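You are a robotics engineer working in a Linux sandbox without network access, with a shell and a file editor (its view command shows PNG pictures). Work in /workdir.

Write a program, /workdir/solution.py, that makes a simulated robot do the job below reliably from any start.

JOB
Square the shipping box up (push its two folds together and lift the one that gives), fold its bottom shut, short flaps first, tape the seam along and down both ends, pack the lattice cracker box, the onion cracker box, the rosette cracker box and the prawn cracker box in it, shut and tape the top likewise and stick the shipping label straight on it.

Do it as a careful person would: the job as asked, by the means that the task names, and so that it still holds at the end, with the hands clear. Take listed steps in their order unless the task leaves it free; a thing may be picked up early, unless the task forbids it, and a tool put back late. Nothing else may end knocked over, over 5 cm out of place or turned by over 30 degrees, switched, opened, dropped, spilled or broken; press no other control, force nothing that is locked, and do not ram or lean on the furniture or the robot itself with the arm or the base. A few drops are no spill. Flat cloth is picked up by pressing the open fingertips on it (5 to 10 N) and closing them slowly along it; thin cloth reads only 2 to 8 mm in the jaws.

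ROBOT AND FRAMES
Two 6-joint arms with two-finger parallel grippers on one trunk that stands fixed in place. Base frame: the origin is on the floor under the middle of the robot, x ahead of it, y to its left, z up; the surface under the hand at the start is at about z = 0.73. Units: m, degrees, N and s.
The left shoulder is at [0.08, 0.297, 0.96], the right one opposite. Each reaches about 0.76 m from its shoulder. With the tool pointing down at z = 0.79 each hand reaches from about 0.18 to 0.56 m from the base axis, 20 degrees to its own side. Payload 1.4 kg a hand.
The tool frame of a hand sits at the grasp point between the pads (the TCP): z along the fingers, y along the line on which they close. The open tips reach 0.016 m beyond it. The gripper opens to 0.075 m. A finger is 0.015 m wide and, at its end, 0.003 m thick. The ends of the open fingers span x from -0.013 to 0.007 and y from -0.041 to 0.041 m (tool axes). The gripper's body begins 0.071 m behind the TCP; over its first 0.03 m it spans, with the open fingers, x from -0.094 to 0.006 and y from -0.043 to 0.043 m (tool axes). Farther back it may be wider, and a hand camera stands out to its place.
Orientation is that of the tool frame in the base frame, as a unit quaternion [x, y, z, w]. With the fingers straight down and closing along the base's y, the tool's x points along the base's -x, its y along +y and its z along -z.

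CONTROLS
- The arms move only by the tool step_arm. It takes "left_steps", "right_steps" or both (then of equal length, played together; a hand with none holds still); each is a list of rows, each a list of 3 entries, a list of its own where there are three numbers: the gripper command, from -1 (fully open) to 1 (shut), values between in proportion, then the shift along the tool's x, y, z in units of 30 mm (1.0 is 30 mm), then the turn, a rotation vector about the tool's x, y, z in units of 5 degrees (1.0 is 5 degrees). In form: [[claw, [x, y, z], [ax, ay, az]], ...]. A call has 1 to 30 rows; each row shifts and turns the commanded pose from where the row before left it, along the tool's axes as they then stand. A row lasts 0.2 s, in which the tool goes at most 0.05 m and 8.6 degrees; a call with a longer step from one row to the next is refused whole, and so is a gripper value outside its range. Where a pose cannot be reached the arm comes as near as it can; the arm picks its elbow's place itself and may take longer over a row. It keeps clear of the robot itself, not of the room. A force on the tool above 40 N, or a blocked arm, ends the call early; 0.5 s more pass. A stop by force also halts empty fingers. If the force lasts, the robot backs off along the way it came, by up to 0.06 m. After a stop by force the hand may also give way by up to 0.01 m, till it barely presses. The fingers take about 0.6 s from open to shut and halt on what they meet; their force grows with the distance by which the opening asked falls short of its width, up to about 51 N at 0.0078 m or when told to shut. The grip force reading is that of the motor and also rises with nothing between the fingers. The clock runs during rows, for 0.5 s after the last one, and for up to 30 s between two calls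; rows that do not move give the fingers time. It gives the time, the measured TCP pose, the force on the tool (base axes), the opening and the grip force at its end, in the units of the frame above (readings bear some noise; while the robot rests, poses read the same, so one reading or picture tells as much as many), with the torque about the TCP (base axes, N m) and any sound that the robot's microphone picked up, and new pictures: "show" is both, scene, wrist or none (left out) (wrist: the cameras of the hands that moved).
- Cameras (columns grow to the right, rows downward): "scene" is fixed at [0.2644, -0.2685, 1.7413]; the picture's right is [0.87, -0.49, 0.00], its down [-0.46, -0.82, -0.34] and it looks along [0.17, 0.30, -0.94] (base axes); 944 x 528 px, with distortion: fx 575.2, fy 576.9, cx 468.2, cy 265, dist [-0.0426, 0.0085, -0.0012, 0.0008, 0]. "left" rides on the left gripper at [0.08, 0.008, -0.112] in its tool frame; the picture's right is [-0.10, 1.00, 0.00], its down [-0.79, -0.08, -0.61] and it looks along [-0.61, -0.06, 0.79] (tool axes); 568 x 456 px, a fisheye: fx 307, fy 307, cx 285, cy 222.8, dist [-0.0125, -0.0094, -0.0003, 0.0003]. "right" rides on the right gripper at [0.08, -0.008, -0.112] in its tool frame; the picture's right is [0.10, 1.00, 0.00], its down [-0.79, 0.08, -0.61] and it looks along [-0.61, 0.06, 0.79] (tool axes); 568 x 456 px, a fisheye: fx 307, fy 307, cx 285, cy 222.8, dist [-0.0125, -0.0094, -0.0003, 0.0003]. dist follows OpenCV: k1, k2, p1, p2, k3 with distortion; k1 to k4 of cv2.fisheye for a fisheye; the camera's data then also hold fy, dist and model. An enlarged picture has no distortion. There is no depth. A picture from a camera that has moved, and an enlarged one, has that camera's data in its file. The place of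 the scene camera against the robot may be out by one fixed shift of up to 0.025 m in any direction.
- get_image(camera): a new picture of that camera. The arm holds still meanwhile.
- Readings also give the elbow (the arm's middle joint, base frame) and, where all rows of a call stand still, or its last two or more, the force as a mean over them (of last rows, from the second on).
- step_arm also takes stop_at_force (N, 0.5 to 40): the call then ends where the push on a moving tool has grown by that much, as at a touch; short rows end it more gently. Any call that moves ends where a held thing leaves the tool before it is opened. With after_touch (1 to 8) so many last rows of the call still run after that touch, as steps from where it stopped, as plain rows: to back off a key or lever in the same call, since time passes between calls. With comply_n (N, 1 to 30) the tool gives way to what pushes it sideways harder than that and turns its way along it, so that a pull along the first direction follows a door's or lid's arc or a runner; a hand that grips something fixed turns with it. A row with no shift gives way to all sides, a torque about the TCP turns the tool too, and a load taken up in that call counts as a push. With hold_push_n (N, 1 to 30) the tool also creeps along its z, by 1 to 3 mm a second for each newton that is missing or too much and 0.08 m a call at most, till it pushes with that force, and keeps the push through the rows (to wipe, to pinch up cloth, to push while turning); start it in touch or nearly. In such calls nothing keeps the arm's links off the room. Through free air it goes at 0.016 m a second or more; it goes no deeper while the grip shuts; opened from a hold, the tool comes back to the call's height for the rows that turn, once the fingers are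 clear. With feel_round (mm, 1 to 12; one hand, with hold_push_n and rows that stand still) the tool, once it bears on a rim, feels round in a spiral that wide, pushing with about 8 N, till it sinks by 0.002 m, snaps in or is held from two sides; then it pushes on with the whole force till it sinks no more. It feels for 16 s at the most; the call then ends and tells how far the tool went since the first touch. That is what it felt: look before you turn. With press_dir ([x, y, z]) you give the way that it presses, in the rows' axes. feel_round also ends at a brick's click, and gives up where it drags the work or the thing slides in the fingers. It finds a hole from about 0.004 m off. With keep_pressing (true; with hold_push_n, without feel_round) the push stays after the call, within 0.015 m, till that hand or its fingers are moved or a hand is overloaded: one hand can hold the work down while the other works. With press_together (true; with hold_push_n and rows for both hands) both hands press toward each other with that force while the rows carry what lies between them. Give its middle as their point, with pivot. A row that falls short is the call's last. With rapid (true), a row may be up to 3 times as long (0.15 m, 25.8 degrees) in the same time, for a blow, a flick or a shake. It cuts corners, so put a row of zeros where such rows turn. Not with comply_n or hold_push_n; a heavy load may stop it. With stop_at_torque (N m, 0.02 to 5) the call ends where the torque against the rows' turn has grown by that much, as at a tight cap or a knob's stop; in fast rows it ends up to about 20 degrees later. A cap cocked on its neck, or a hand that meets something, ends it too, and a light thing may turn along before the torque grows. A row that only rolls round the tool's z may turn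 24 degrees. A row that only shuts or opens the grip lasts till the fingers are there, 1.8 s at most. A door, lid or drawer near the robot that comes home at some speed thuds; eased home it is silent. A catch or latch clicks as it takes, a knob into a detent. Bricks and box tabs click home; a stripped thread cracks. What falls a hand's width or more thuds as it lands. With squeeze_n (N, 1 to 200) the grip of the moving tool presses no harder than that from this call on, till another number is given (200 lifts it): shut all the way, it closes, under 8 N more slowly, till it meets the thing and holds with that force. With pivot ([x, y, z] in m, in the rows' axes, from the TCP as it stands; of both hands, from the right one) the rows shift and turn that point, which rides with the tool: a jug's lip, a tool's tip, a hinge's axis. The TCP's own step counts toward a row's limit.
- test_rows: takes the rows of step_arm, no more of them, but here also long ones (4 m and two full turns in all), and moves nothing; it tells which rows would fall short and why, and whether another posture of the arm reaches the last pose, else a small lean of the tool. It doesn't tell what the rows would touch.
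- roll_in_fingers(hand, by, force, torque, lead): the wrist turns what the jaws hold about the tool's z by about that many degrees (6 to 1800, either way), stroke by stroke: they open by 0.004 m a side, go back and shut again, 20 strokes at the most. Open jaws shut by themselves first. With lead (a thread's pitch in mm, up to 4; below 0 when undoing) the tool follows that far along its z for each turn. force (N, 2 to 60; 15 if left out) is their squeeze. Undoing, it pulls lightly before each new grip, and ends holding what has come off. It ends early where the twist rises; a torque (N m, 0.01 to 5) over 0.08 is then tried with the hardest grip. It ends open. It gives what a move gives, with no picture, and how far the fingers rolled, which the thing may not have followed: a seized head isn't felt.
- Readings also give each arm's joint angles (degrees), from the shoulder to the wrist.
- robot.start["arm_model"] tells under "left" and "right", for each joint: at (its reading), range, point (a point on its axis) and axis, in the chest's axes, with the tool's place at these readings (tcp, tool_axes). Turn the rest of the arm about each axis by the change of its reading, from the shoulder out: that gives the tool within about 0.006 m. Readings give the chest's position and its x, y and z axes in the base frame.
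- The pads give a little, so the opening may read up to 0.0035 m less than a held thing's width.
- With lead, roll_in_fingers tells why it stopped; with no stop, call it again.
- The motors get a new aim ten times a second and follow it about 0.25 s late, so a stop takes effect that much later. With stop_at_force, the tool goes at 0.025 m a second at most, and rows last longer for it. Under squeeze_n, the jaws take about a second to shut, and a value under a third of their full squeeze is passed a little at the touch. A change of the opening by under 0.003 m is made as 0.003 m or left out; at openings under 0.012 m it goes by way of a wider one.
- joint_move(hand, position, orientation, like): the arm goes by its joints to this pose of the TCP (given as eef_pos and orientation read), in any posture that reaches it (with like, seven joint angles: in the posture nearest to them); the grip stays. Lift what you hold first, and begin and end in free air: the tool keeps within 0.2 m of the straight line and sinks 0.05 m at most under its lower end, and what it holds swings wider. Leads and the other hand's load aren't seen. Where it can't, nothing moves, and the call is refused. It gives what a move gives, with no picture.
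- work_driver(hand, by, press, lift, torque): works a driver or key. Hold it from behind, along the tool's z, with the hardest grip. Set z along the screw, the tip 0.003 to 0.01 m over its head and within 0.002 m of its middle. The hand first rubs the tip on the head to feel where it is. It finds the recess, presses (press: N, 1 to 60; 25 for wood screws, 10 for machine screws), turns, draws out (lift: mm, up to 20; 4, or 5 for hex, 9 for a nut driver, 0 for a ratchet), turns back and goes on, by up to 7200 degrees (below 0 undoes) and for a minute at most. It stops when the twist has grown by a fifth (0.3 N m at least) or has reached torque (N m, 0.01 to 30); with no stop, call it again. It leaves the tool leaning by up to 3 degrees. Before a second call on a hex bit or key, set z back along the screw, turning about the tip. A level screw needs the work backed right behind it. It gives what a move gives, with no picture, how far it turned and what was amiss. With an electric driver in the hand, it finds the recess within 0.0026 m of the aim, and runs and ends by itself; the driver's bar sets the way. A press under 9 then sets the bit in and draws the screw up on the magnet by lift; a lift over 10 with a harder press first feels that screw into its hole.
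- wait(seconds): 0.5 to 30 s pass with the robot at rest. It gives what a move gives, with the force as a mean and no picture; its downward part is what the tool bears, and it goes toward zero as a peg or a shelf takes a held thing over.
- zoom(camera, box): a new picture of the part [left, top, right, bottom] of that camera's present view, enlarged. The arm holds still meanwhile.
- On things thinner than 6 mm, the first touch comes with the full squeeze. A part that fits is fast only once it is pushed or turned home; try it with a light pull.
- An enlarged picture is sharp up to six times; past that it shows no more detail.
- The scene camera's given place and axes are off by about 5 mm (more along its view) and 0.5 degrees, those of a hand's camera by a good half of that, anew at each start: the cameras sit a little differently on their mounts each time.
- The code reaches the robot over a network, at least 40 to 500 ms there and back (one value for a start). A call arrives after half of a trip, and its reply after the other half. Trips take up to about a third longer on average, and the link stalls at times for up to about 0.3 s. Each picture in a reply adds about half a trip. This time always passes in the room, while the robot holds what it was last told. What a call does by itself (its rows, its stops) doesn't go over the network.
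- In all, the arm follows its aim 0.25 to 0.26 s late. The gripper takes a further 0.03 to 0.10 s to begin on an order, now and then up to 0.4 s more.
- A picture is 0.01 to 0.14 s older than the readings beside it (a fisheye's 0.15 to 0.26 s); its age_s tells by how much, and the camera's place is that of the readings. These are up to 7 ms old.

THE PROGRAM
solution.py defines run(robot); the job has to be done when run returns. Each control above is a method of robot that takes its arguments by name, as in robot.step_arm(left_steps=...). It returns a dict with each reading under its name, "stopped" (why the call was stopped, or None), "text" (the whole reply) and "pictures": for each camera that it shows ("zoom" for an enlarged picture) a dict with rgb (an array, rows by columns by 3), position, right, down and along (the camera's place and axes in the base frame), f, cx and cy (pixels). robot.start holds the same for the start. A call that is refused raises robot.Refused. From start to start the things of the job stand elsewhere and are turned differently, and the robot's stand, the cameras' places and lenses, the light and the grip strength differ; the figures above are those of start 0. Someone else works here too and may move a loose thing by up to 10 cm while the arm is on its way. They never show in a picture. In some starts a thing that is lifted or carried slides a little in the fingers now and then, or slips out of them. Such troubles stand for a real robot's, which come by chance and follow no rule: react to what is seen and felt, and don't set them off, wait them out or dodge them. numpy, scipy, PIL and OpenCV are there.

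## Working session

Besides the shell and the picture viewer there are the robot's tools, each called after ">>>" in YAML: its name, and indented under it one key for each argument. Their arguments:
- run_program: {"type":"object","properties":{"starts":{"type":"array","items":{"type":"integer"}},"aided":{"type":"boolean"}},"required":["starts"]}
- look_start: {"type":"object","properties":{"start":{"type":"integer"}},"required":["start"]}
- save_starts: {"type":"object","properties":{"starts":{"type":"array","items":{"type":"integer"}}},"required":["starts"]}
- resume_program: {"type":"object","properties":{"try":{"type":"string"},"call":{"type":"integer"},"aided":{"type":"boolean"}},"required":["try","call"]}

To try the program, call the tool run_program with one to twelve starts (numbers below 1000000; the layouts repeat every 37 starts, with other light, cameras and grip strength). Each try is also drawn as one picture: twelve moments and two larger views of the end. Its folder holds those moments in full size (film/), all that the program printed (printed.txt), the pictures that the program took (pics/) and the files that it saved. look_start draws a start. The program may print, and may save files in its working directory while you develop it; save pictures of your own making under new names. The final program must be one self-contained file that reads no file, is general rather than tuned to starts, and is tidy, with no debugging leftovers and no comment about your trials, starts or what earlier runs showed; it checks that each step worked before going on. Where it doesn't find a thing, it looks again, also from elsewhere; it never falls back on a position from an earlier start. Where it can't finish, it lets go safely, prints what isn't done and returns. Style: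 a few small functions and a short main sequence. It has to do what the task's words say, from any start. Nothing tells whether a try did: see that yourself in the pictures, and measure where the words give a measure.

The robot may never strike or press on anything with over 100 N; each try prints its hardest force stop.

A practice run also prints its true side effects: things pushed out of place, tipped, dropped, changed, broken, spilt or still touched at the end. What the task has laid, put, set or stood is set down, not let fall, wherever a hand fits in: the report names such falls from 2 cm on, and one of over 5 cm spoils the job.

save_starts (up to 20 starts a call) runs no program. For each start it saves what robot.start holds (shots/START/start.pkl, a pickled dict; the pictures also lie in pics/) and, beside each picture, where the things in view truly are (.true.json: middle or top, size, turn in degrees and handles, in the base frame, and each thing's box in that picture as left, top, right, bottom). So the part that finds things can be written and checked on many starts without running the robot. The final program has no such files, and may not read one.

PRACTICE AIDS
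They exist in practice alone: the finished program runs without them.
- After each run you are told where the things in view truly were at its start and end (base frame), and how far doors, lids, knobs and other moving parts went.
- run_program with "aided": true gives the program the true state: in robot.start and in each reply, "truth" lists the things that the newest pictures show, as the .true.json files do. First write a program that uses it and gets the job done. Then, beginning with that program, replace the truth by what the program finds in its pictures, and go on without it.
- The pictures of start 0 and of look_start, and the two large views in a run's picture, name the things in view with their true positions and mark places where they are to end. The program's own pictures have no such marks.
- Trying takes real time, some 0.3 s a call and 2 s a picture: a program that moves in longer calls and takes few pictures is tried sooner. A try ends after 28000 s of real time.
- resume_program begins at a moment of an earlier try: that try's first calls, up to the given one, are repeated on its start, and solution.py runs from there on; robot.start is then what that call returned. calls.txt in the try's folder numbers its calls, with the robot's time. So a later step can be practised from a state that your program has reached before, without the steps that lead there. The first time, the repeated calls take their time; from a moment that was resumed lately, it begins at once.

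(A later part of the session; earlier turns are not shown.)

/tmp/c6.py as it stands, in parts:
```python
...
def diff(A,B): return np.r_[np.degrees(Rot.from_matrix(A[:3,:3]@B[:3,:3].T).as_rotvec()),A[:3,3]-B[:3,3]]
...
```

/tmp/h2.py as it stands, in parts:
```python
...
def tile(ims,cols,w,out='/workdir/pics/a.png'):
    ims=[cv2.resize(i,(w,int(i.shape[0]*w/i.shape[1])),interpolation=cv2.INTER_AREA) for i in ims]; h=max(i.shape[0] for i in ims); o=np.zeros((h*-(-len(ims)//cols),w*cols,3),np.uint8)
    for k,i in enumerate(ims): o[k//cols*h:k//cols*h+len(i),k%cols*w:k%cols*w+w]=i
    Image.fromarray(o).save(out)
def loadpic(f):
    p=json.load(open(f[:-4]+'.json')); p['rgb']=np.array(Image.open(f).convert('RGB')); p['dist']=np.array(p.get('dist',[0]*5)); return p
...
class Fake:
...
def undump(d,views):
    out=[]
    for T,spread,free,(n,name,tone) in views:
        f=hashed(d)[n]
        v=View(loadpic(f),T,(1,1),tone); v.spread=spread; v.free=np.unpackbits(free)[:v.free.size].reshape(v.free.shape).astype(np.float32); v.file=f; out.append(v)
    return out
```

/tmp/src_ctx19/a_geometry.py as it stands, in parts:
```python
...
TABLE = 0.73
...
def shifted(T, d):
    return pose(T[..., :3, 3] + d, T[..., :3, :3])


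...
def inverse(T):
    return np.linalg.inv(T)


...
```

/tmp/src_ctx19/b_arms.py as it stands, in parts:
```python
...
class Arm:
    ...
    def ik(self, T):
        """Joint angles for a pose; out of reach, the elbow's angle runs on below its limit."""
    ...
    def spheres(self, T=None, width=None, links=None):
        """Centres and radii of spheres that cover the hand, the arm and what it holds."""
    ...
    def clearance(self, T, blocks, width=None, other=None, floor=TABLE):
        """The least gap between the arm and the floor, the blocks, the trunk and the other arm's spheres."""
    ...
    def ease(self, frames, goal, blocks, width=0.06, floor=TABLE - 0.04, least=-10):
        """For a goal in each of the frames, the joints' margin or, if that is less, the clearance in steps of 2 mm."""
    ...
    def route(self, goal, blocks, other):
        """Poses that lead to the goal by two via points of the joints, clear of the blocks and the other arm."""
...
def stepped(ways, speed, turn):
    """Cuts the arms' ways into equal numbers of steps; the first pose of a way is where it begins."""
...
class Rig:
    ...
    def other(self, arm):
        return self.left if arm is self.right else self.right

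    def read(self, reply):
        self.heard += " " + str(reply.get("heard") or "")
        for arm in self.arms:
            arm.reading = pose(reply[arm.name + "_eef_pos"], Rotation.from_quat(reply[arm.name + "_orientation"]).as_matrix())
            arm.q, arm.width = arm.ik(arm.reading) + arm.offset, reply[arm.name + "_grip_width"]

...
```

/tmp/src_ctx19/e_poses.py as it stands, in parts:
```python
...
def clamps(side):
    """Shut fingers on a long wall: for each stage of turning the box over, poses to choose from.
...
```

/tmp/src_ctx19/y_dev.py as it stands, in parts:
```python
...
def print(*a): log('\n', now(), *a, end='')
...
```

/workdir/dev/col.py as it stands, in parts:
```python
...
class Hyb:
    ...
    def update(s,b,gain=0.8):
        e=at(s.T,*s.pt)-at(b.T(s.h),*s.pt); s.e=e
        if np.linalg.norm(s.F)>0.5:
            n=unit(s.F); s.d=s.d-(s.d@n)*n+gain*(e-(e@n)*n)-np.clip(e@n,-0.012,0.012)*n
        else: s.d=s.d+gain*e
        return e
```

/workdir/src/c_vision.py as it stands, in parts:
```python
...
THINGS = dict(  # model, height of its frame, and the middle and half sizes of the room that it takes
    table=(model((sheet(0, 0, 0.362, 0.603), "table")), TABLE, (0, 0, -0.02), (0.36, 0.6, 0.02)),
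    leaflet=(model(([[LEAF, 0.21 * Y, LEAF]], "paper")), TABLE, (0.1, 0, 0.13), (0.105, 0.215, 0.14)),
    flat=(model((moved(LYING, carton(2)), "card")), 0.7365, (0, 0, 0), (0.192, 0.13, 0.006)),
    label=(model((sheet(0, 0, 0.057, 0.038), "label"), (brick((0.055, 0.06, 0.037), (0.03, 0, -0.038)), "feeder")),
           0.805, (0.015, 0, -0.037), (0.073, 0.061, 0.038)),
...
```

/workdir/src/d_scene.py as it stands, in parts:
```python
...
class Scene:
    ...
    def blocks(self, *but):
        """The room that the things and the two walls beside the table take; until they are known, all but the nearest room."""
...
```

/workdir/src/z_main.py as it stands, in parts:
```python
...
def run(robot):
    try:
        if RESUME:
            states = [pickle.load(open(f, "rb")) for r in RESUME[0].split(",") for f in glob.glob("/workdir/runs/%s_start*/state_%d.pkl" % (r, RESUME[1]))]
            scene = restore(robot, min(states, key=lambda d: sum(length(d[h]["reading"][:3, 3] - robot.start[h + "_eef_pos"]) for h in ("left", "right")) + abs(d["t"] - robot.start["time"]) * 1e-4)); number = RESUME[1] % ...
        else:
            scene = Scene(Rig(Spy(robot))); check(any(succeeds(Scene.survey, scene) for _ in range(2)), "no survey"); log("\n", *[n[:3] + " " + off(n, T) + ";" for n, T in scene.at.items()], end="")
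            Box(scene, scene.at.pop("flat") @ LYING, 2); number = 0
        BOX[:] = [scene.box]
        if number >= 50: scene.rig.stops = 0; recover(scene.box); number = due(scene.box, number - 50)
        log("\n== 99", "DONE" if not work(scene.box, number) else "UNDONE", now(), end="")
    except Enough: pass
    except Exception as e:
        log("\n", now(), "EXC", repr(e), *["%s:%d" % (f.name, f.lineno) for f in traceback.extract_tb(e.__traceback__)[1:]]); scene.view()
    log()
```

View /workdir/pics/a.png

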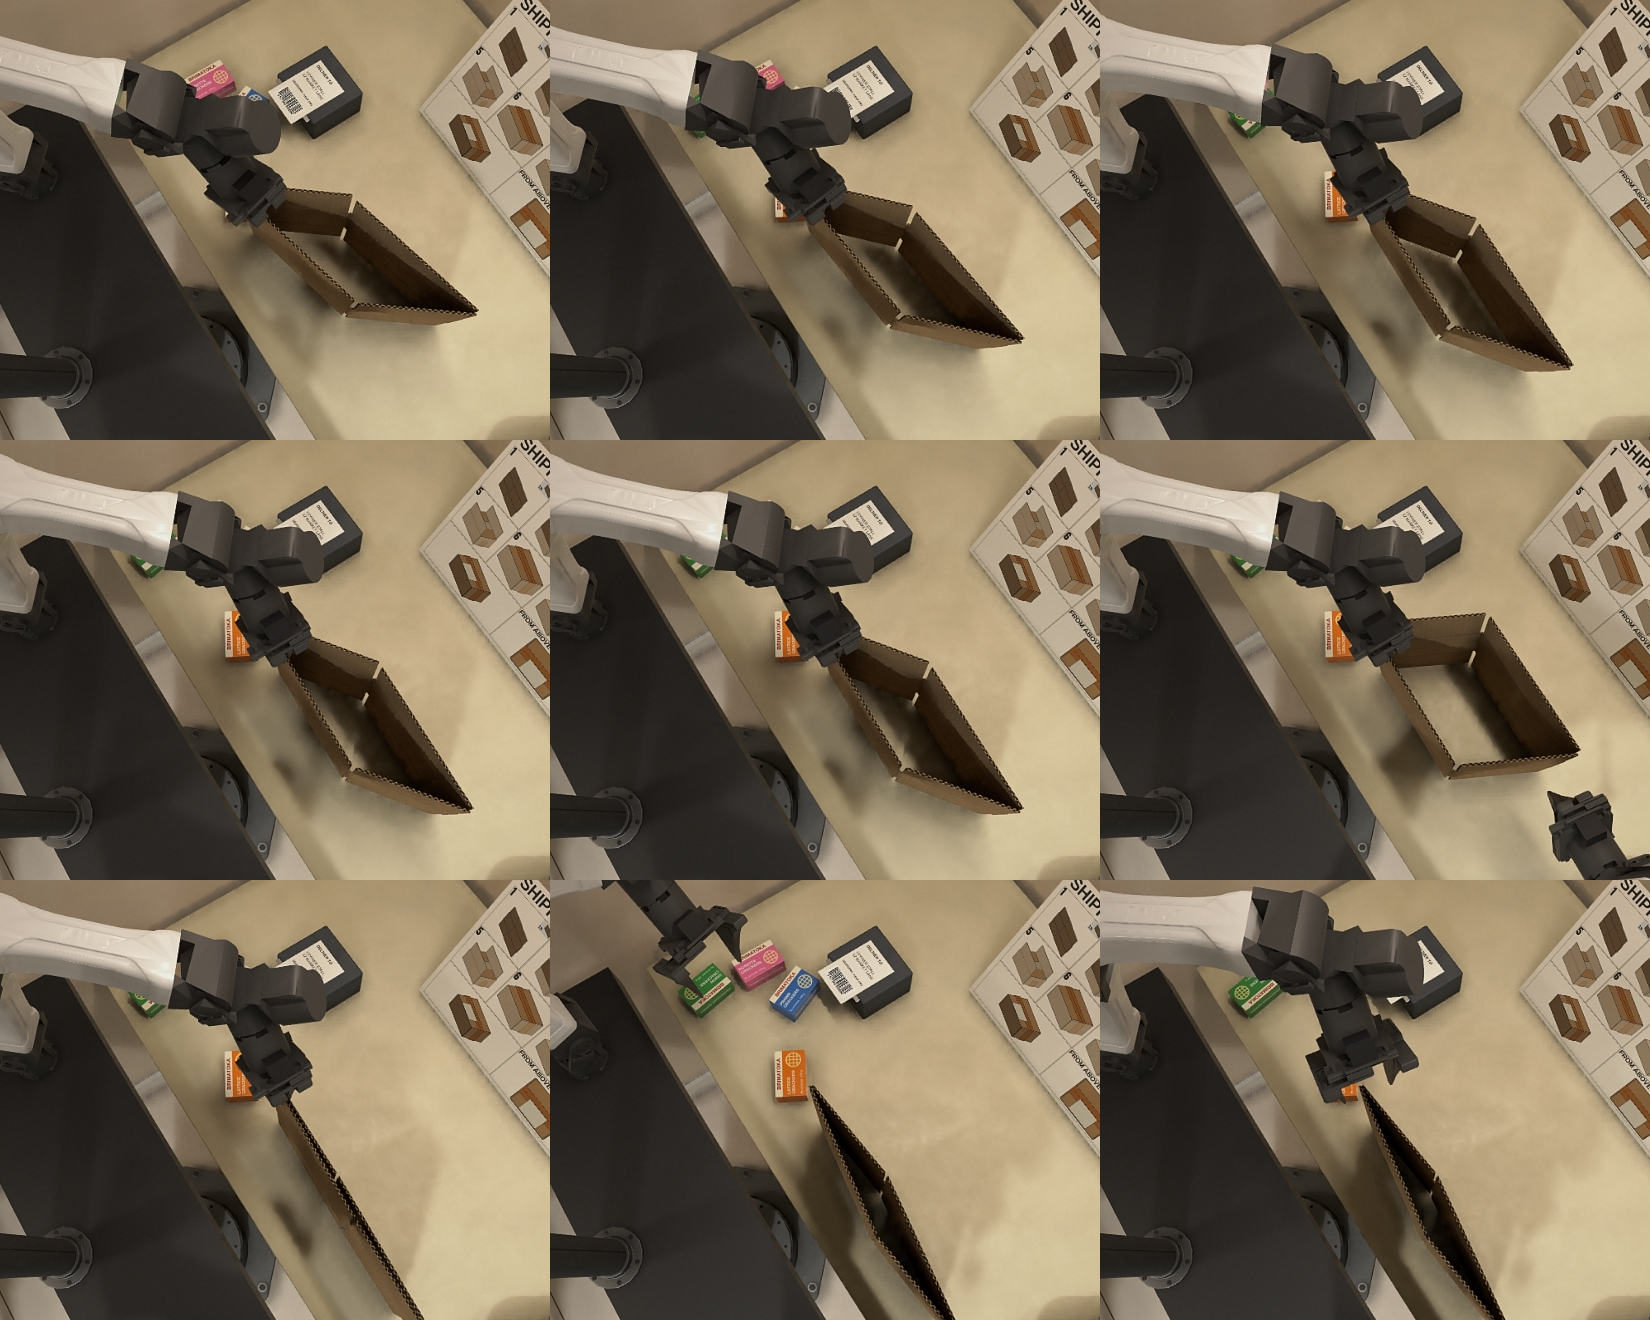

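```bash
cd /workdir; f() { sed 's/\[[lr] gap[^]]*\]//g' | cut -c1-${W:-220}; }; echo == 116; sed -n '/^== 3 /,$p' runs/118_start116/log.txt | f | head -40; echo == 111; sed -n '/^== 5 /,$p' runs/118_start111/log.txt | W=520 f; echo == 113;  sed -n '/^== 6 /,$p' runs/118_start113/log.txt | W=300 f; echo == 124;  sed -n '/^== 3 /,/^== 4/p' runs/118_start124/log.txt | f
```

```text
== 116
== 3 fold_short_flaps #141 t=250
 #145 take (0.459,-0.062,-60) mv2 43[-2,3,2,-2] 82 T41[0,-0,0,1] e-10,10,-0/2 l-1,-2,1 r1,1,0  spot (0.452,-0.064,-92) 15
 #158 fold_shor (0.412,-0.131,-93) mv15 40[-4,4,3,-2] 57/59 T38[-2,0,1,1] e-6,13,-2/1 l-4,-2,-1 r1,2,1 
 #170 square (0.439,-0.110,-92) mv9 63[-3,2,8,-0] 70 T61[-1,0,1,1] e-7,11,-1/2 l-2,-1,-2 r-2,2,1 
 #182 look (0.455,-0.077,-91) mv7 83[-4,25,6,-1] 60/23 T80[-1,10,2,-0] e-10,7,-0/1 l-2,1,-1 r0,-0,-0 
 #192 look (0.449,-0.077,-91) mv3 84[-5,28,4,-3] 67/53/71/63 T82[-1,32,1,-2] e-7,10,-6/2 l-1,-2,-2 r-2,1,-1 
 #205 look (0.449,-0.075,-90) mv7 87[-4,31,4,-6] 57/24/58/48 T77[-1,31,2,-6] e-10,-2,-1/1 l-1,-0,-0 r-1,0,-0 
 #215 look (0.448,-0.085,-89) mv17 79[-6,92,3,-7] 56/35/28/39/11/11/29/14 T72[-1,25,1,-6] e-6,4,-6/3 l-2,1,-2 r-2,-1,-2 
 #218 take (0.444,-0.084,-91) mv4 78[-8,90,2,-9] 56/6 T72[-1,25,1,-6] e-10,6,-7/1 l-2,-0,-1 
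 #219 Trouble: the right hand cannot reach far enough fold_short_flaps take settle
== 53 recover #219 t=345
 #228 locate (0.442,-0.082,-90) mv3 75[-4,90,5,-8] 62/19/20/67/65/12/13/4/10/19/3/19/23 T73[-1,25,1,-6] e-11,11,0/1 l-2,-1,1 r1,-0,1 
 #231 locate (0.443,-0.082,-90) mv1 73[-3,88,5,-8] 62/65/53/61/59/57/56/49/53/46/47 T73[-1,25,1,-6] e-10,12,0/1 l-2,-2,-0 r0,1,0 
== 103 fold_short_flaps #231 t=361
 #235 take (0.443,-0.082,-90) mv0 73[-3,88,5,-8] 48/49 T73[-1,25,1,-6] e-10,12,0/1 l-1,-2,-0 r1,1,1  spot (0.452,-0.064,-92) 15
 #246 fold_shor (0.441,-0.090,-93) mv7 76[-5,88,8,-10] 54/47 T75[-1,25,4,-4] e-10,10,-1/1 l-5,-1,-0 r-0,2,0 
 #250 take (0.442,-0.088,-93) mv2 77[-3,86,8,-8] 62 T75[-1,25,5,-4] e-9,12,-1/1 l-3,-2,-1 r-3,-1,0 
 #250 Trouble: the right hand cannot reach far enough fold_short_flaps take settle
== 153 recover #250 t=393
 #259 locate (0.428,-0.087,-92) mv14 76[-3,86,11,-8] 55/18/18/60/54/6/3/9/11/6/12/12/16 T75[-2,25,1,-5] e-10,11,2/1 l-2,-0,1 r1,0,1 
 #262 locate (0.429,-0.088,-92) mv0 76[-3,84,10,-8] 61/59/56/62/57/58/55/49/56/46/46 T75[-2,25,1,-5] e-10,11,2/1 l-2,-2,0 r1,1,1 
== 203 fold_short_flaps #262 t=410
 #266 take (0.428,-0.087,-92) mv1 76[-3,86,10,-7] 54/41 T75[-2,25,1,-5] e-11,11,2/1 l-2,-2,-1 r1,1,1  spot (0.452,-0.064,-92) 15
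 #278 fold_shor (0.444,-0.087,-93) mv7 76[-5,86,1,-9] 50/52 T75[-1,25,1,-5] e-10,10,-1/1 l-5,-3,0 r0,3,0 
 #282 take (0.446,-0.086,-93) mv3 76[-3,85,-1,-6] 64 T75[-1,25,1,-5] e-7,11,-0/1 l-3,-3,-1 r-3,-0,1 
 #282 Trouble: the right hand cannot reach far enough fold_short_flaps take settle
== 253 recover #282 t=441
 #291 locate (0.442,-0.085,-93) mv5 75[-3,2,0,-6] 61/15/23/68/63/7/8/13/6/7/5/12/6 T75[-1,24,1,-5] e-9,13,-0/1 l-0,-2,-0 r1,1,1 
 #294 locate (0.441,-0.086,-94) mv1 76[-4,1,7,-6] 60/61/55/58/54/56/53/46/45/43/38 T75[-1,24,1,-5] e-10,12,-0/1 l-1,-2,-0 r0,1,1 
== 303 fold_short_flaps #294 t=457
 #298 take (0.442,-0.086,-93) mv1 75[-3,0,3,-8] 55/47 T75[-1,24,1,-5] e-9,11,-0/1 l-3,-1,0 r1,1,0  spot (0.452,-0.064,-92) 15
 #310 fold_shor (0.437,-0.089,-93) mv13 75[-6,1,4,-12] 56/53 T74[-1,24,1,-5] e-11,10,-3/1 l-4,-2,3 r-0,2,-1 
 #322 look (0.440,-0.091,-92) mv22 77[-5,24,5,-9] 51/22/20/26 T68[-1,24,3,-8] e-13,1,0/0 l-2,1,-1 r-0,0,-1 
 #332 look (0.451,-0.094,-88) mv28 85[-6,49,3,-6] 50/30/36/38/26/25/22/64 T75[-1,27,0,-5] e-4,-1,-10/3 l-1,0,-3 r-3,-1,-1 
 #343 look (0.451,-0.087,-88) mv0 89[-6,28,3,-6] 38/18/57/28 T74[-1,26,-0,-6] e-3,14,-10/4 l-2,-0,-2 r1,-0,-1 FAILED
 #343 Trouble: the box is not where it should be fold_short_flaps fold_short_flap <genexpr>
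== 353 recover #343 t=523
 #352 locate (0.442,-0.090,-87) mv9 72[-3,0,0,-7] 54/22/22/66/59/13/6/18/20/15/17/8/13 T73[-1,26,-0,-6] e-12,11,0/2 l-3,-1,2 r2,2,0 
 #355 locate (0.443,-0.091,-87) mv1 72[-4,9,2,-7] 57/55/51/55/62/58/51/50/44/45/47/68/68 T73[-1,26,-0,-6] e-10,10,0/2 l-2,-2,2 r2,3,0 
== 403 fold_short_flaps #355 t=537
== 111
== 5 tape_seam #525 t=756
 #525 take r gun 8 gun 15,2/0; w22 True inhand 5 -1,0,-5 88 inhand 5 -1,0,-5 86 84,7y-57 100,36y-41 124,-62 123,-54 123,-48R 123,-33 123,-10R 137,2 139,33 98,12R 70,12R 45,12R 17,12 15,12R -22,12R -48,12R -77,12R -91,12 -98,12R -107,12 -130,-13y-10 -114,2y6R -110,6y19 -110,6y21 -115,-51R -113,-64 -107,-54y6 -99,-47y13S -127,-63
 #587 put gun (0.347,-0.600,29) inhand 5 -1,1,-5 83 STOP 590 in row 29 (right hand): the held thing left the tool; the comm <thud>  gun False; gun False;
 #605 Trouble: the gun was not found tape_seam put put
== 55 recover #605 t=905
== 113
== 6 turn_over #766 t=1159 spot (0.476,-0.028,3) 12
 #771 slide (0.453,-0.127,-41) mv1 91[90,90,94,94] 83 T92[90,91,90,90] e-8,-3,-0/-0 l-0,-4,-2 r3,2,0 
 #779 slide (0.485,-0.032,-2) mv10 91[90,90,94,94] 84 T92[90,91,90,90] e-11,-4,-0/-0 l2,-4,-0 r3,2,-0 
 #783 slide (0.477,-0.023,4) mv7 91[90,90,94,94] 83 T92[90,91,90,90] e-11,-4,-0/-0 l1,-4,-0 r2,2,-1  SHORT 784 l (row 1: arm would meet other arm; short by 0.009 m and 2.0 degrees)
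 #787 slide (0.478,-0.023,4) mv0 91[90,90,94,94] 83 T92[90,91,90,90] e-11,-4,-0/-0 l1,-4,-0 r2,2,-1  STOP 791 in row 16 (right hand): the arm was blocked (hand on something 
 #795 roll_over (0.499,-0.066,5) mv48 91[90,90,94,94] 17/64 T92[90,91,90,90] e-5,-2,-8/-1 l1,-0,-1 r1,1,1 
 #800 roll_over (0.492,-0.074,-1) mv10 91[90,90,94,94] 52/48 T92[90,90,90,90] e-8,27,47/-0 l0,0,1 r-1,1,-2 
 #811 roll_over (0.497,-0.055,-1) mv34 91[-1,1,-0,-0] 49/50/38/50/23/36 T88[-,1,3,-0] e-5,31,-28/127 l-0,-1,1 r-1,-0,-1  spot (0.404,-0.076,-80) 16
 #815 take (0.497,-0.053,178) mv2 90[4,-5,-7,-3] 43/58 T88[-1,1,3,-0] e-5,32,-28/-1 l-1,-1,2 r0,1,1  SHORT 820 r (row 1: arm can't take that pose from this posture; short by 0.0 m and 3.0 degrees)
 #826 take (0.500,-0.060,178) mv7 89[3,-4,-13,-0] 43/61 T89[1,1,3,2] e-3,30,-28/-0 l-2,-1,2 r-0,1,0  SHORT 831 r (row 1: arm can't take that pose from this posture; short by 0.0 m and 3.0 degrees)
 #837 take (0.499,-0.037,-178) mv23 88[3,-3,-14,0] 42/59 T89[1,1,3,2] e-5,30,-28/-0 l-1,-1,1 r-0,1,-0 
 #841 take (0.499,-0.037,-178) mv1 88[3,-3,-14,1] 38/59 T89[1,1,3,2] e-5,30,-28/-0 l-0,-1,1 r-1,3,-0 
 #847 Trouble: the right hand got no grip on the flap turn_over take
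== 56 recover #847 t=1266
== 124
== 3 fold_short_flaps #149 t=288
 #153 take (0.448,-0.093,-51) mv2 41[-2,-0,3,-3] 88 T40[0,-0,0,0] e-10,-7,-0/-1 l1,-2,-1 r-0,1,2  spot (0.428,-0.112,-99) 15
 #165 fold_shor (0.383,-0.171,-100) mv8 38[-1,1,5,1] 65 T37[-1,-0,1,0] e-6,-4,-2/-0 l-2,-2,-0 r0,1,-0 
 #177 square (0.412,-0.155,-100) mv13 65[-4,3,3,0] 62 T63[-1,1,2,0] e-10,-8,-1/-0 l-2,-2,1 r1,1,0 
 #188 look (0.431,-0.118,-98) mv8 84[-4,25,3,-1] 68/31 T81[-1,8,3,0] e-11,-9,-0/-1 l-1,-0,-2 r1,-1,-0 
 #198 look (0.425,-0.127,-98) mv4 84[-6,33,3,-3] 63/58/74/67 T84[-1,35,2,-2] e-9,-11,-4/-0 l-0,-0,-2 r0,0,-2 
 #210 look (0.431,-0.123,-97) mv6 82[-5,33,3,-6] 66/27 T77[-1,35,3,-6] e-11,-13,-0/-1 l0,-0,-2 r1,-2,-2 
 #220 look (0.424,-0.140,-96) mv21 82[-7,21,3,-5] 48/40/49/24/31/31/73/34 T74[-1,26,1,-5] e-8,-17,-9/0 l0,-0,-2 r-1,-1,-1 
 #232 look (0.428,-0.133,-96) mv6 83[-9,28,4,-6] 47/19/32/40 T75[-1,26,2,-5] e-9,-15,-7/-0 l0,-1,-2 r-1,-1,-0 
 #242 look (0.427,-0.132,-94) mv4 87[-9,24,4,-5] 47/37/54/49/31/56/67/61 T75[-1,28,2,-5] e-8,-23,-8/1 l0,-1,-3 r-1,-2,-0 
 #242 Trouble: a short flap would not stay down fold_short_flaps fold_short_flap check
== 53 recover #242 t=405
 #251 locate (0.423,-0.120,-96) mv13 77[-3,26,0,-6] 73/3/16/67/65/13/7/4/3/2/3/5/6 T75[-1,28,1,-5] e-9,-8,0/-1 l-1,-2,0 r-0,2,1 
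 #254 locate (0.423,-0.120,-96) mv0 77[-2,26,0,-7] 73/68/58/62/57/54/48/40/46/44/48 T75[-1,28,1,-5] e-10,-7,0/-1 l-1,-2,0 r-0,2,1 
== 103 fold_short_flaps #254 t=421
 #258 take (0.423,-0.120,-95) mv1 76[-3,26,-1,-7] 66 T75[-1,28,1,-5] e-9,-8,0/-1 l-3,-1,0 r1,2,1  spot (0.428,-0.112,-99) 15
 #270 fold_shor (0.419,-0.130,-99) mv4 76[-2,25,-4,-5] 77 T75[-1,27,-1,-5] e-7,-7,-1/-0 l-1,-2,-1 r1,1,1 
 #280 look (0.424,-0.120,-99) mv9 82[-3,31,-0,-5] 75/38 T81[-1,34,-0,-3] e-11,-7,-1/-1 l-1,-3,-2 r-1,2,-0 
 #292 look (0.414,-0.126,-100) mv18 84[-4,150,1,-3] 18/75/80/66 T85[-1,152,1,-1] e-8,-7,-3/-0 l-1,-1,-2 r-0,0,-2 
 #296 take (0.415,-0.126,-100) mv1 84[-4,90,0,-1] 65 T85[-1,152,0,-1] e-9,-8,-3/-0 l-0,-2,-1 r-1,1,-0 
 #312 look (0.415,-0.140,-98) mv6 92[28,89,2,-2] 70/41 T92[30,92,0,-0] e-8,-7,-2/-0 l-1,-1,-2 r-1,0,-1 
 #322 look (0.417,-0.130,-100) mv6 89[91,88,1,-1] 67/50/57/61 T88[94,92,0,-0] e-8,-7,-2/-1 l-0,-3,-0 r0,1,-0 
 #325 take (0.416,-0.132,-99) mv2 89[91,88,2,-0] 73 T88[94,92,0,-0] e-8,-8,-2/-0 r1,1,-0 
 #338 fold_shor (0.415,-0.127,-101) mv6 88[92,90,1,56] 57/55 T88[86,92,0,57] e-7,-7,-2/-0 l-2,-1,-1 r2,1,-1 
== 4 fold_long_flaps #338 t=536 spot (0.464,-0.124,-40) 24
```

```bash
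cd /workdir/runs; for d in 105_* 113_* 118_*; do echo -n "${d/_start/_}: "; awk '/^== 3 /{f=1} /^== (4|53) /{f=0} f&&/ look /&&n<2{n++; print $0}' $d/log.txt | sed 's/\[[lr] gap[^]]*\]//g' | awk '{for(i=1;i<=NF;i++){ if($i~/^T[0-9]/||$i~/^e-?[0-9]/||$i~/^r-?[0-9]/) printf " %s",$i}; printf " > "}'; echo; done | grep T; cat > /tmp/v3.py <<'E'
exec(open('/tmp/h2.py').read())
ims=[]
for a in sys.argv[1:]:
    d,n=a.split(':'); d='/workdir/runs/'+d.replace('_','_start'); L=pickle.load(open(f'{d}/look_{n}.pkl','rb')); vs=undump(d,L['views'])
    ims+=[v.picture['rgb'][36:492,200:768] if 'scene' in v.file else v.picture['rgb'] for v in vs]+[np.zeros((456,568,3),np.uint8)]*(3-len(vs))
tile(ims,3,520)
E
python3 /tmp/v3.py 118_116:182 118_124:188 119_111:38
```

```text
105_74:  T87[-1,33,-4,1] e9,5,-1/-0 r0,2,-1 >  T85[-1,150,-2,-0] e10,4,-1/-0 r-0,3,-1 > 
105_75:  T88[-1,31,-3,1] e4,-13,-1/-2 r-0,2,1 >  T85[-1,149,-2,-1] e5,-13,-2/-2 r-1,4,0 > 
105_76:  T88[-1,32,-0,0] e-10,-2,-1/-1 r-1,0,-0 >  T85[-1,153,-0,0] e-8,-3,-1/-0 r-1,2,0 > 
105_77:  T89[-1,28,-3,1] e-4,-10,-1/-2 r1,-0,-1 >  T87[-1,124,-3,1] e-3,-14,-0/-2 r-1,-1,-0 > 
105_79:  T88[-1,33,-0,0] e-5,12,-0/2 r-1,-0,-1 >  T85[-1,149,0,-1] e-4,11,-0/3 r-2,1,0 > 
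105_81:  T86[-1,29,-0,0] e1,6,-3/-0 r1,0,-1 >  T85[-1,150,0,-1] e2,5,-1/0 r1,1,-1 > 
105_82:  T87[-1,28,1,1] e-2,1,-1/0 r0,-1,-1 >  T85[-1,152,2,-1] e-1,1,-1/-0 r-1,2,0 > 
105_85:  T86[-1,32,-2,1] e8,1,-2/0 r-1,1,-1 >  T85[-1,151,-1,-1] e9,1,-1/0 r-2,3,-1 > 
113_12:  T86[-1,26,-0,0] e-2,11,-1/1 r0,1,-1 >  T84[-1,156,-0,-1] e-1,10,-0/1 r-1,3,-1 > 
113_13:  T85[-1,27,2,0] e-9,-5,-1/-1 r1,-1,-1 >  T84[-1,155,2,-1] e-8,-6,-1/-1 r-1,1,-0 > 
113_17:  T87[-1,29,-0,-0] e-4,-9,-1/-3 r-0,1,-0 >  T85[-1,150,-0,-1] e-3,-11,-1/-3 r-1,1,0 > 
113_20:  T88[-1,33,-2,1] e2,-6,-2/-1 r-0,1,-1 >  T85[-1,154,-1,0] e4,-5,-0/-1 r-1,3,-0 > 
113_26:  T87[-1,30,-1,1] e10,-2,-1/0 r0,-0,-1 >  T85[-1,153,0,-1] e11,-2,-0/-0 r-0,1,-1 > 
113_27:  T88[-1,32,-1,0] e2,-2,-1/-1 r-1,3,0 >  T85[-1,151,-0,-1] e3,-2,-2/-1 r-2,4,-0 > 
113_76:  T88[-1,30,-2,0] e-10,-2,-1/-1 r-1,-0,-0 >  T85[-1,150,-2,0] e-7,-2,-0/-1 r-0,2,1 > 
113_79:  T89[-1,30,-2,1] e-8,12,-2/2 r-1,-0,-1 >  T85[-1,150,-1,0] e-5,11,-1/2 r-0,1,-1 > 
118_112:  T86[-1,29,-2,1] e6,-16,-1/-3 r-0,1,-1 >  T85[-1,150,-1,-1] e7,-16,-2/-3 r-1,2,-0 > 
118_113:  T87[-1,30,0,0] e-9,-2,-2/-0 r-1,0,-1 >  T85[-1,152,1,-1] e-8,-4,-1/-0 r-2,2,-0 > 
118_114:  T86[-1,26,1,0] e-6,-11,-1/-1 r-0,1,-1 >  T84[-1,155,1,-1] e-4,-11,-2/-1 r-2,2,-1 > 
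118_116:  T80[-1,10,2,-0] e-10,7,-0/1 r0,-0,-0 >  T82[-1,32,1,-2] e-7,10,-6/2 r-2,1,-1 > 
118_118:  T87[-1,31,-3,1] e2,5,-1/-0 r1,1,-1 >  T85[-1,151,-2,-1] e4,5,-1/0 r-0,2,-1 > 
118_119:  T88[-1,31,-0,1] e-2,1,-1/0 r-0,1,-1 >  T85[-1,151,0,-0] e-1,2,-1/-0 r-1,4,-0 > 
118_122:  T87[-1,30,-0,1] e8,2,-1/0 r-1,1,-0 >  T85[-1,151,-0,-1] e10,2,-2/-1 r-1,3,-0 > 
118_124:  T81[-1,8,3,0] e-11,-9,-0/-1 r1,-1,-0 >  T84[-1,35,2,-2] e-9,-11,-4/-0 r0,0,-2 > 
```

View /workdir/pics/a.png

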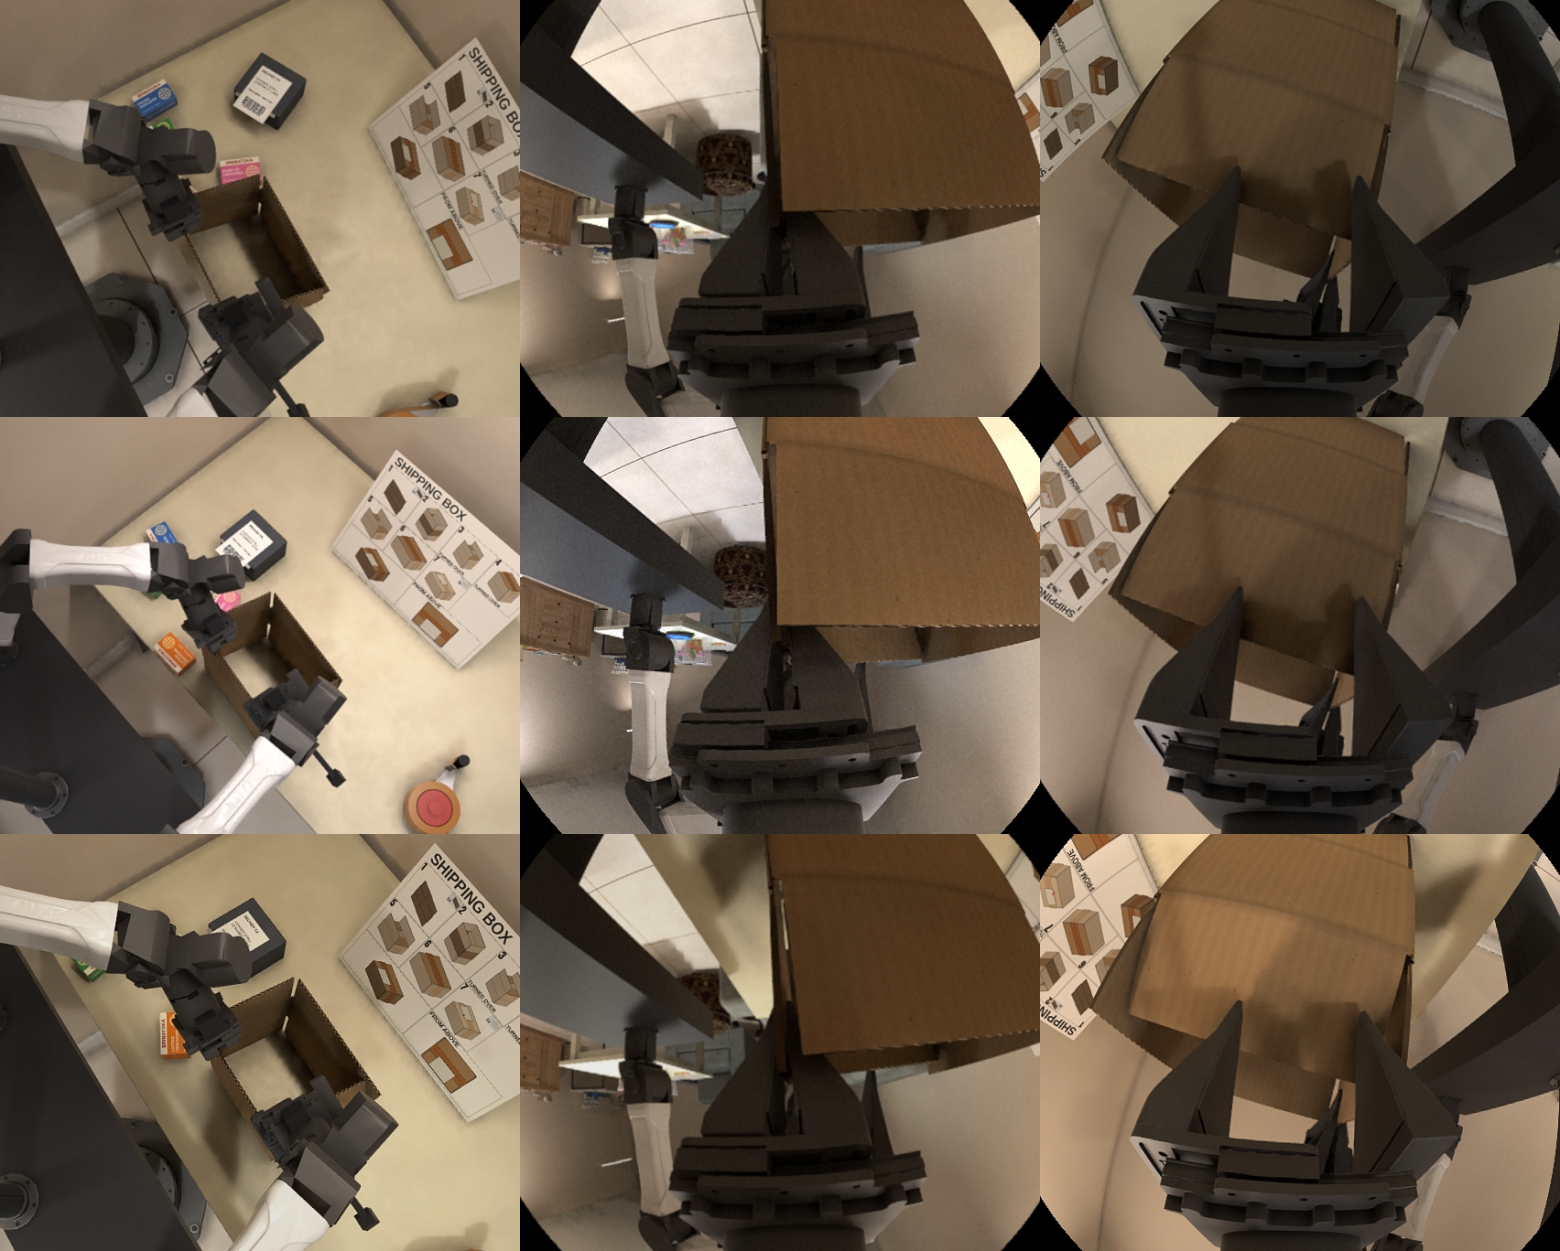

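```bash
cd /workdir; grep '#787' runs/118_start113/log.txt | cut -c1-700; sed -n 786,797p runs/118_start113/calls.txt | tr '\n' ';'; python3 - <<'E'
exec(open('/tmp/h2.py').read())
d='/workdir/runs/118_start111'
fs=sorted(glob.glob(d+'/pics/*.png'))[-9:]; print([f[-14:] for f in fs])
tile([loadpic(f)['rgb'] for f in fs],3,560)
E
python3 /tmp/v3.py 118_113:787 118_113:795; mv pics/a.png pics/b.png; python3 - <<'E'
exec(open('/tmp/h2.py').read())
d='/workdir/runs/118_start111'
fs=sorted(glob.glob(d+'/pics/*.png'))[-8:]
tile([loadpic(f)['rgb'] for f in fs],4,480)
E
```

```text
 #787 slide (0.478,-0.023,4) mv0 91[90,90,94,94] 83 T92[90,91,90,90] e-11,-4,-0/-0 l1,-4,-0 r2,2,-1  STOP 791 in row 16 (right hand): the arm was blocked (hand on something [r gap110/14 q-1,-40,67,184,12,-205 f6]
786 1178.4 s get_image;787 1178.5 s get_image;788 1185.7 s step_arm;789 1187.6 s step_arm;790 1188.4 s joint_move;791 1192.8 s step_arm;792 1193.7 s joint_move;793 1193.8 s get_image;794 1193.9 s get_image;795 1194.1 s get_image;796 1197.6 s step_arm;797 1200.8 s step_arm;['/561_right.png', '/564_right.png', '/614_right.png', '/621_right.png', '/623_right.png', '/625_scene.png', '/627_right.png', '/629_right.png', '/631_scene.png']
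```

View /workdir/pics/a.png

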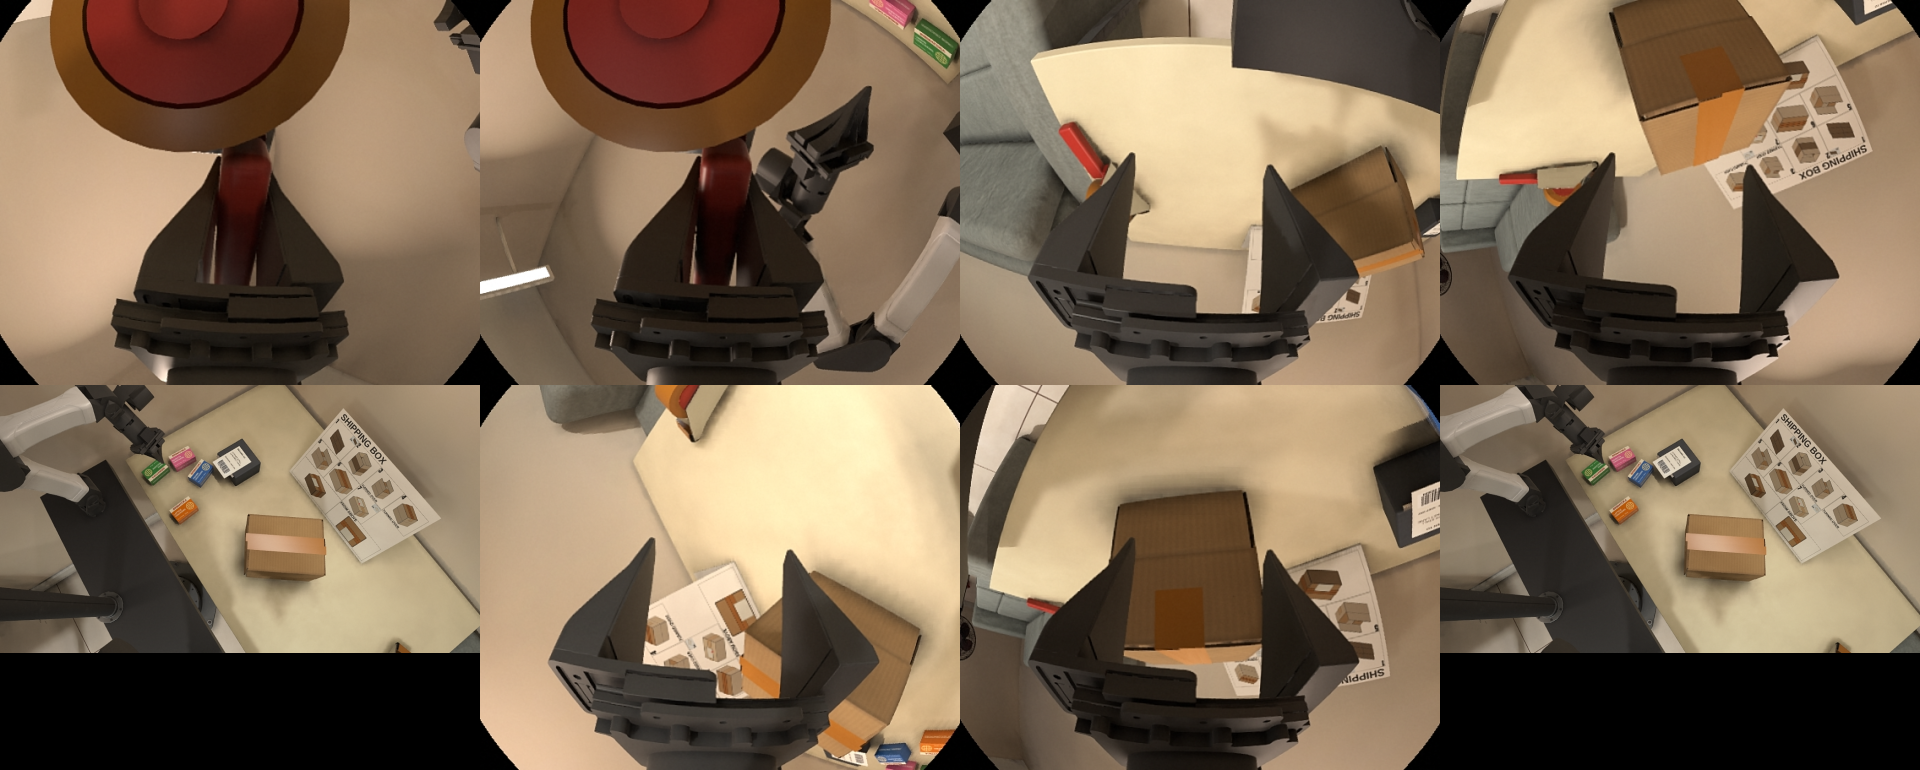

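View /workdir/pics/b.png

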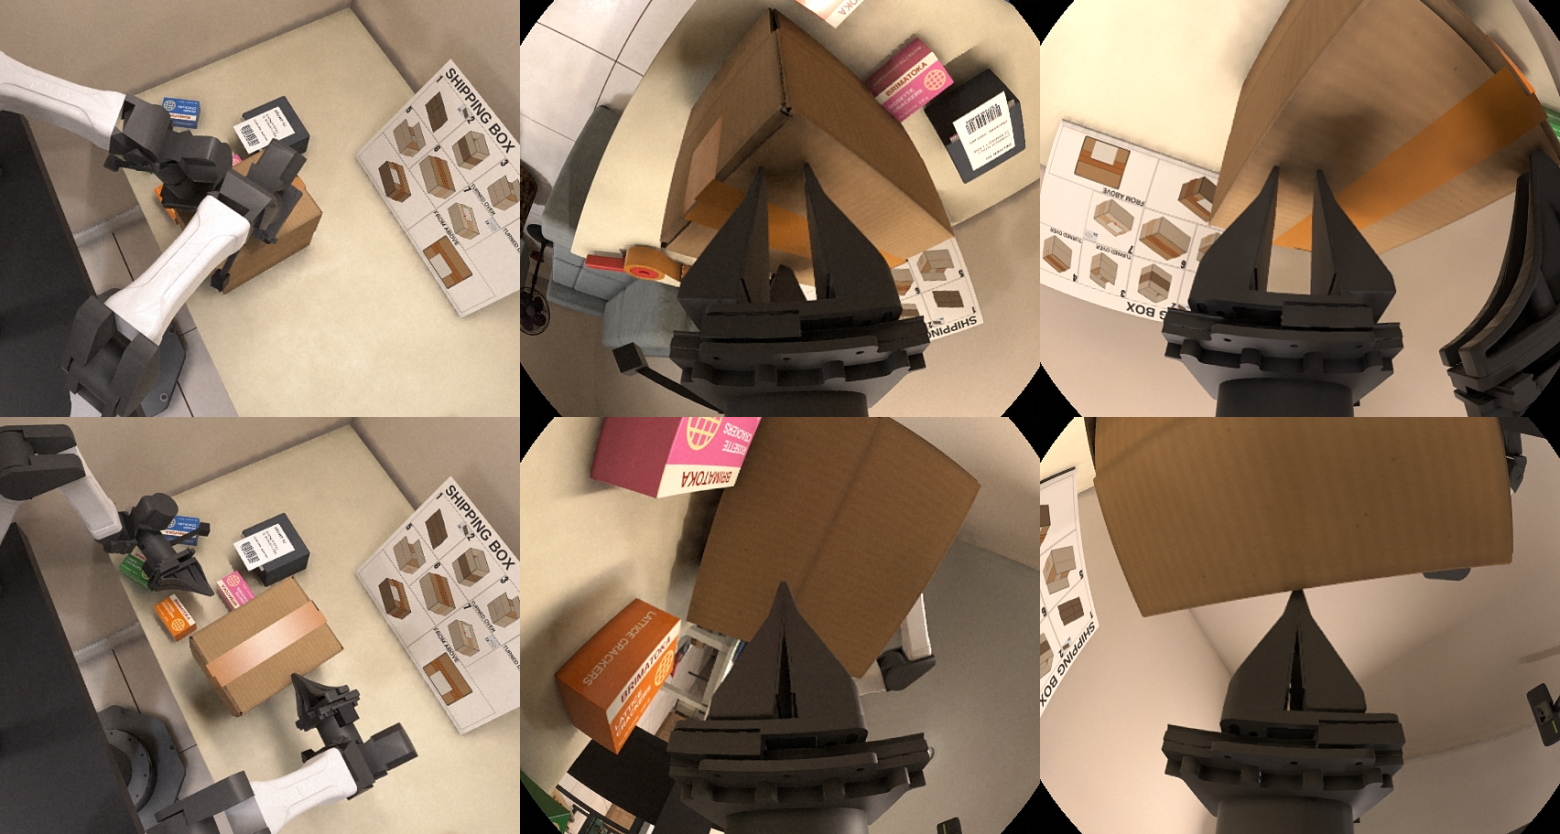

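```bash
cat > /tmp/st.py <<'E'
exec(open('/tmp/h2.py').read())
def load(d,tag,look=None):
    d='/workdir/runs/'+d.replace('_','_start'); data=pickle.load(open(f'{d}/state_{tag}.pkl','rb'))
    objs={k:c.__new__(c) for k,c in dict(scene=Scene,rig=Rig,left=Arm,right=Arm,box=Box).items()}
    def dec(v): return objs[v[1:]] if isinstance(v,str) and v[:1]=='@' else type(v)(map(dec,v)) if isinstance(v,(tuple,list)) else v
    for k,o in objs.items(): vars(o).update({a:dec(v) for a,v in data[k].items()})
    s=objs['scene']; s.form={n:THINGS[n] if n=='gun' else f for n,f in s.form.items()}; s.rig.robot=Fake(0); s.dir=d
    if look:
        L=pickle.load(open(f'{d}/look_{look}.pkl','rb')); s.L=L
        for k in ('T','shear','upper','lower'): setattr(s.box,k,L[k])
        for T,_,_,(_,name,_) in L['views']:
            for a in s.rig.arms:
                if a.name==name: a.aim=T@inverse(a.mount); a.q=a.ik(a.aim)
    return s
E
cd /tmp; cat > v4.py <<'E'
exec(open('/tmp/st.py').read())
s=load('118_113',6,787); box=s.box; rig=s.rig; ways={}
for arm in rig.arms:
    arm.width=0.02; arm.jaws=0; T = clamps(arm.side)
    score = [arm.ease(box.T, goal, s.blocks("box"), 0, TABLE) for goal in ((T, -9 * arm.side * Y), shifted(T[[0, -1]], 0.03 * arm.side * Y))]
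    k=np.vstack(score).min(0).argmax(); ways[arm] = T[:,k]; print(arm.name,k,np.vstack(score)[:,k])
for arm in rig.arms:
    goal=box.T@shifted(ways[arm][0],0.035*arm.side*Y); print(arm.q.round(),arm.ik(goal).round(),arm.offset.round(1))
    for i in range(4):
        w=arm.route(goal,s.blocks(),rig.other(arm).spheres()); D=np.array(stepped({arm:[arm.aim]+w},0.04,7.2)[arm]); q=arm.ik(D)
        print(len(D),(1000*arm.clearance(D,s.blocks(),0.02,rig.other(arm).spheres())).round().astype(int),np.abs(np.diff(q,axis=0)).max(0).round())
    arm.aim=goal; arm.q=arm.ik(goal)
E
python3 v4.py
```

```text
left 8 [12.363 22.702 22.577 22.447 22.406 22.458 22.458 18.422 14.79  17.366]
right 13 [ 8.163  8.53   9.33  10.076 10.575 10.652 10.652 10.652 10.202 10.043]
[41. 28. 81. 54. 91. -0.] [  7.  41. 135. -51.  21. -97.] [-0.8  0.4  0.3  2.2 -2.4 -5. ]
41 [ -1   8  12  17  24  33  41  47  55  63  73  83  86  92  95  90  95 101 108 110 108 106 106 106 104 104 105 106 107 108 109 109 109 102  86  73  64  55  47  38  32] [4. 4. 3. 6. 5. 7.]
34 [-1  6 13 19 25 34 40 47 53 60 67 75 71 64 61 63 65 68 72 77 82 87 85 80 76 72 71 71 72 65 56 47 36 32] [4. 7. 6. 8. 7. 5.]
25 [ -1   6   8  10  32  28  27  34  49  67  81  95 110  97  85  76  70  65  59  55  50  43  37  33  32] [4. 3. 5. 8. 5. 7.]
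24 [ 6 10 16 27 41 55 71 87 77 70 67 67 62 60 60 61 60 55 48 41 38 34 32 32] [2. 4. 5. 5. 6. 5.]
[28. 34. 71. 51. 90. -0.] [ -2.  51.  92.  30.  12. -47.] [-0.4  0.4 -0.6  3.   0.1 -1.3]
24 [ 15  28  47  69  87 106 120 130 128 124 119 113 111  98  86  77  69  61  55  49  43  40  36  28] [4. 4. 4. 4. 5. 3.]
32 [ 6 12 16 24 34 45 55 66 62 59 57 55 54 53 54 54 54 56 58 59 55 52 50 48 46 44 42 40 38 36 35 28] [3. 4. 5. 4. 5. 6.]
27 [  5   8  14  23  33  43  56  69  75  81  87  94 103 106 106 113 103  95  87  81  74  67  60  53  46  40  28] [5. 2. 3. 4. 6. 4.]
20 [16 33 51 73 60 51 48 50 58 68 79 92 83 75 67 59 52 43 36 28] [3. 2. 4. 5. 7. 4.]
```

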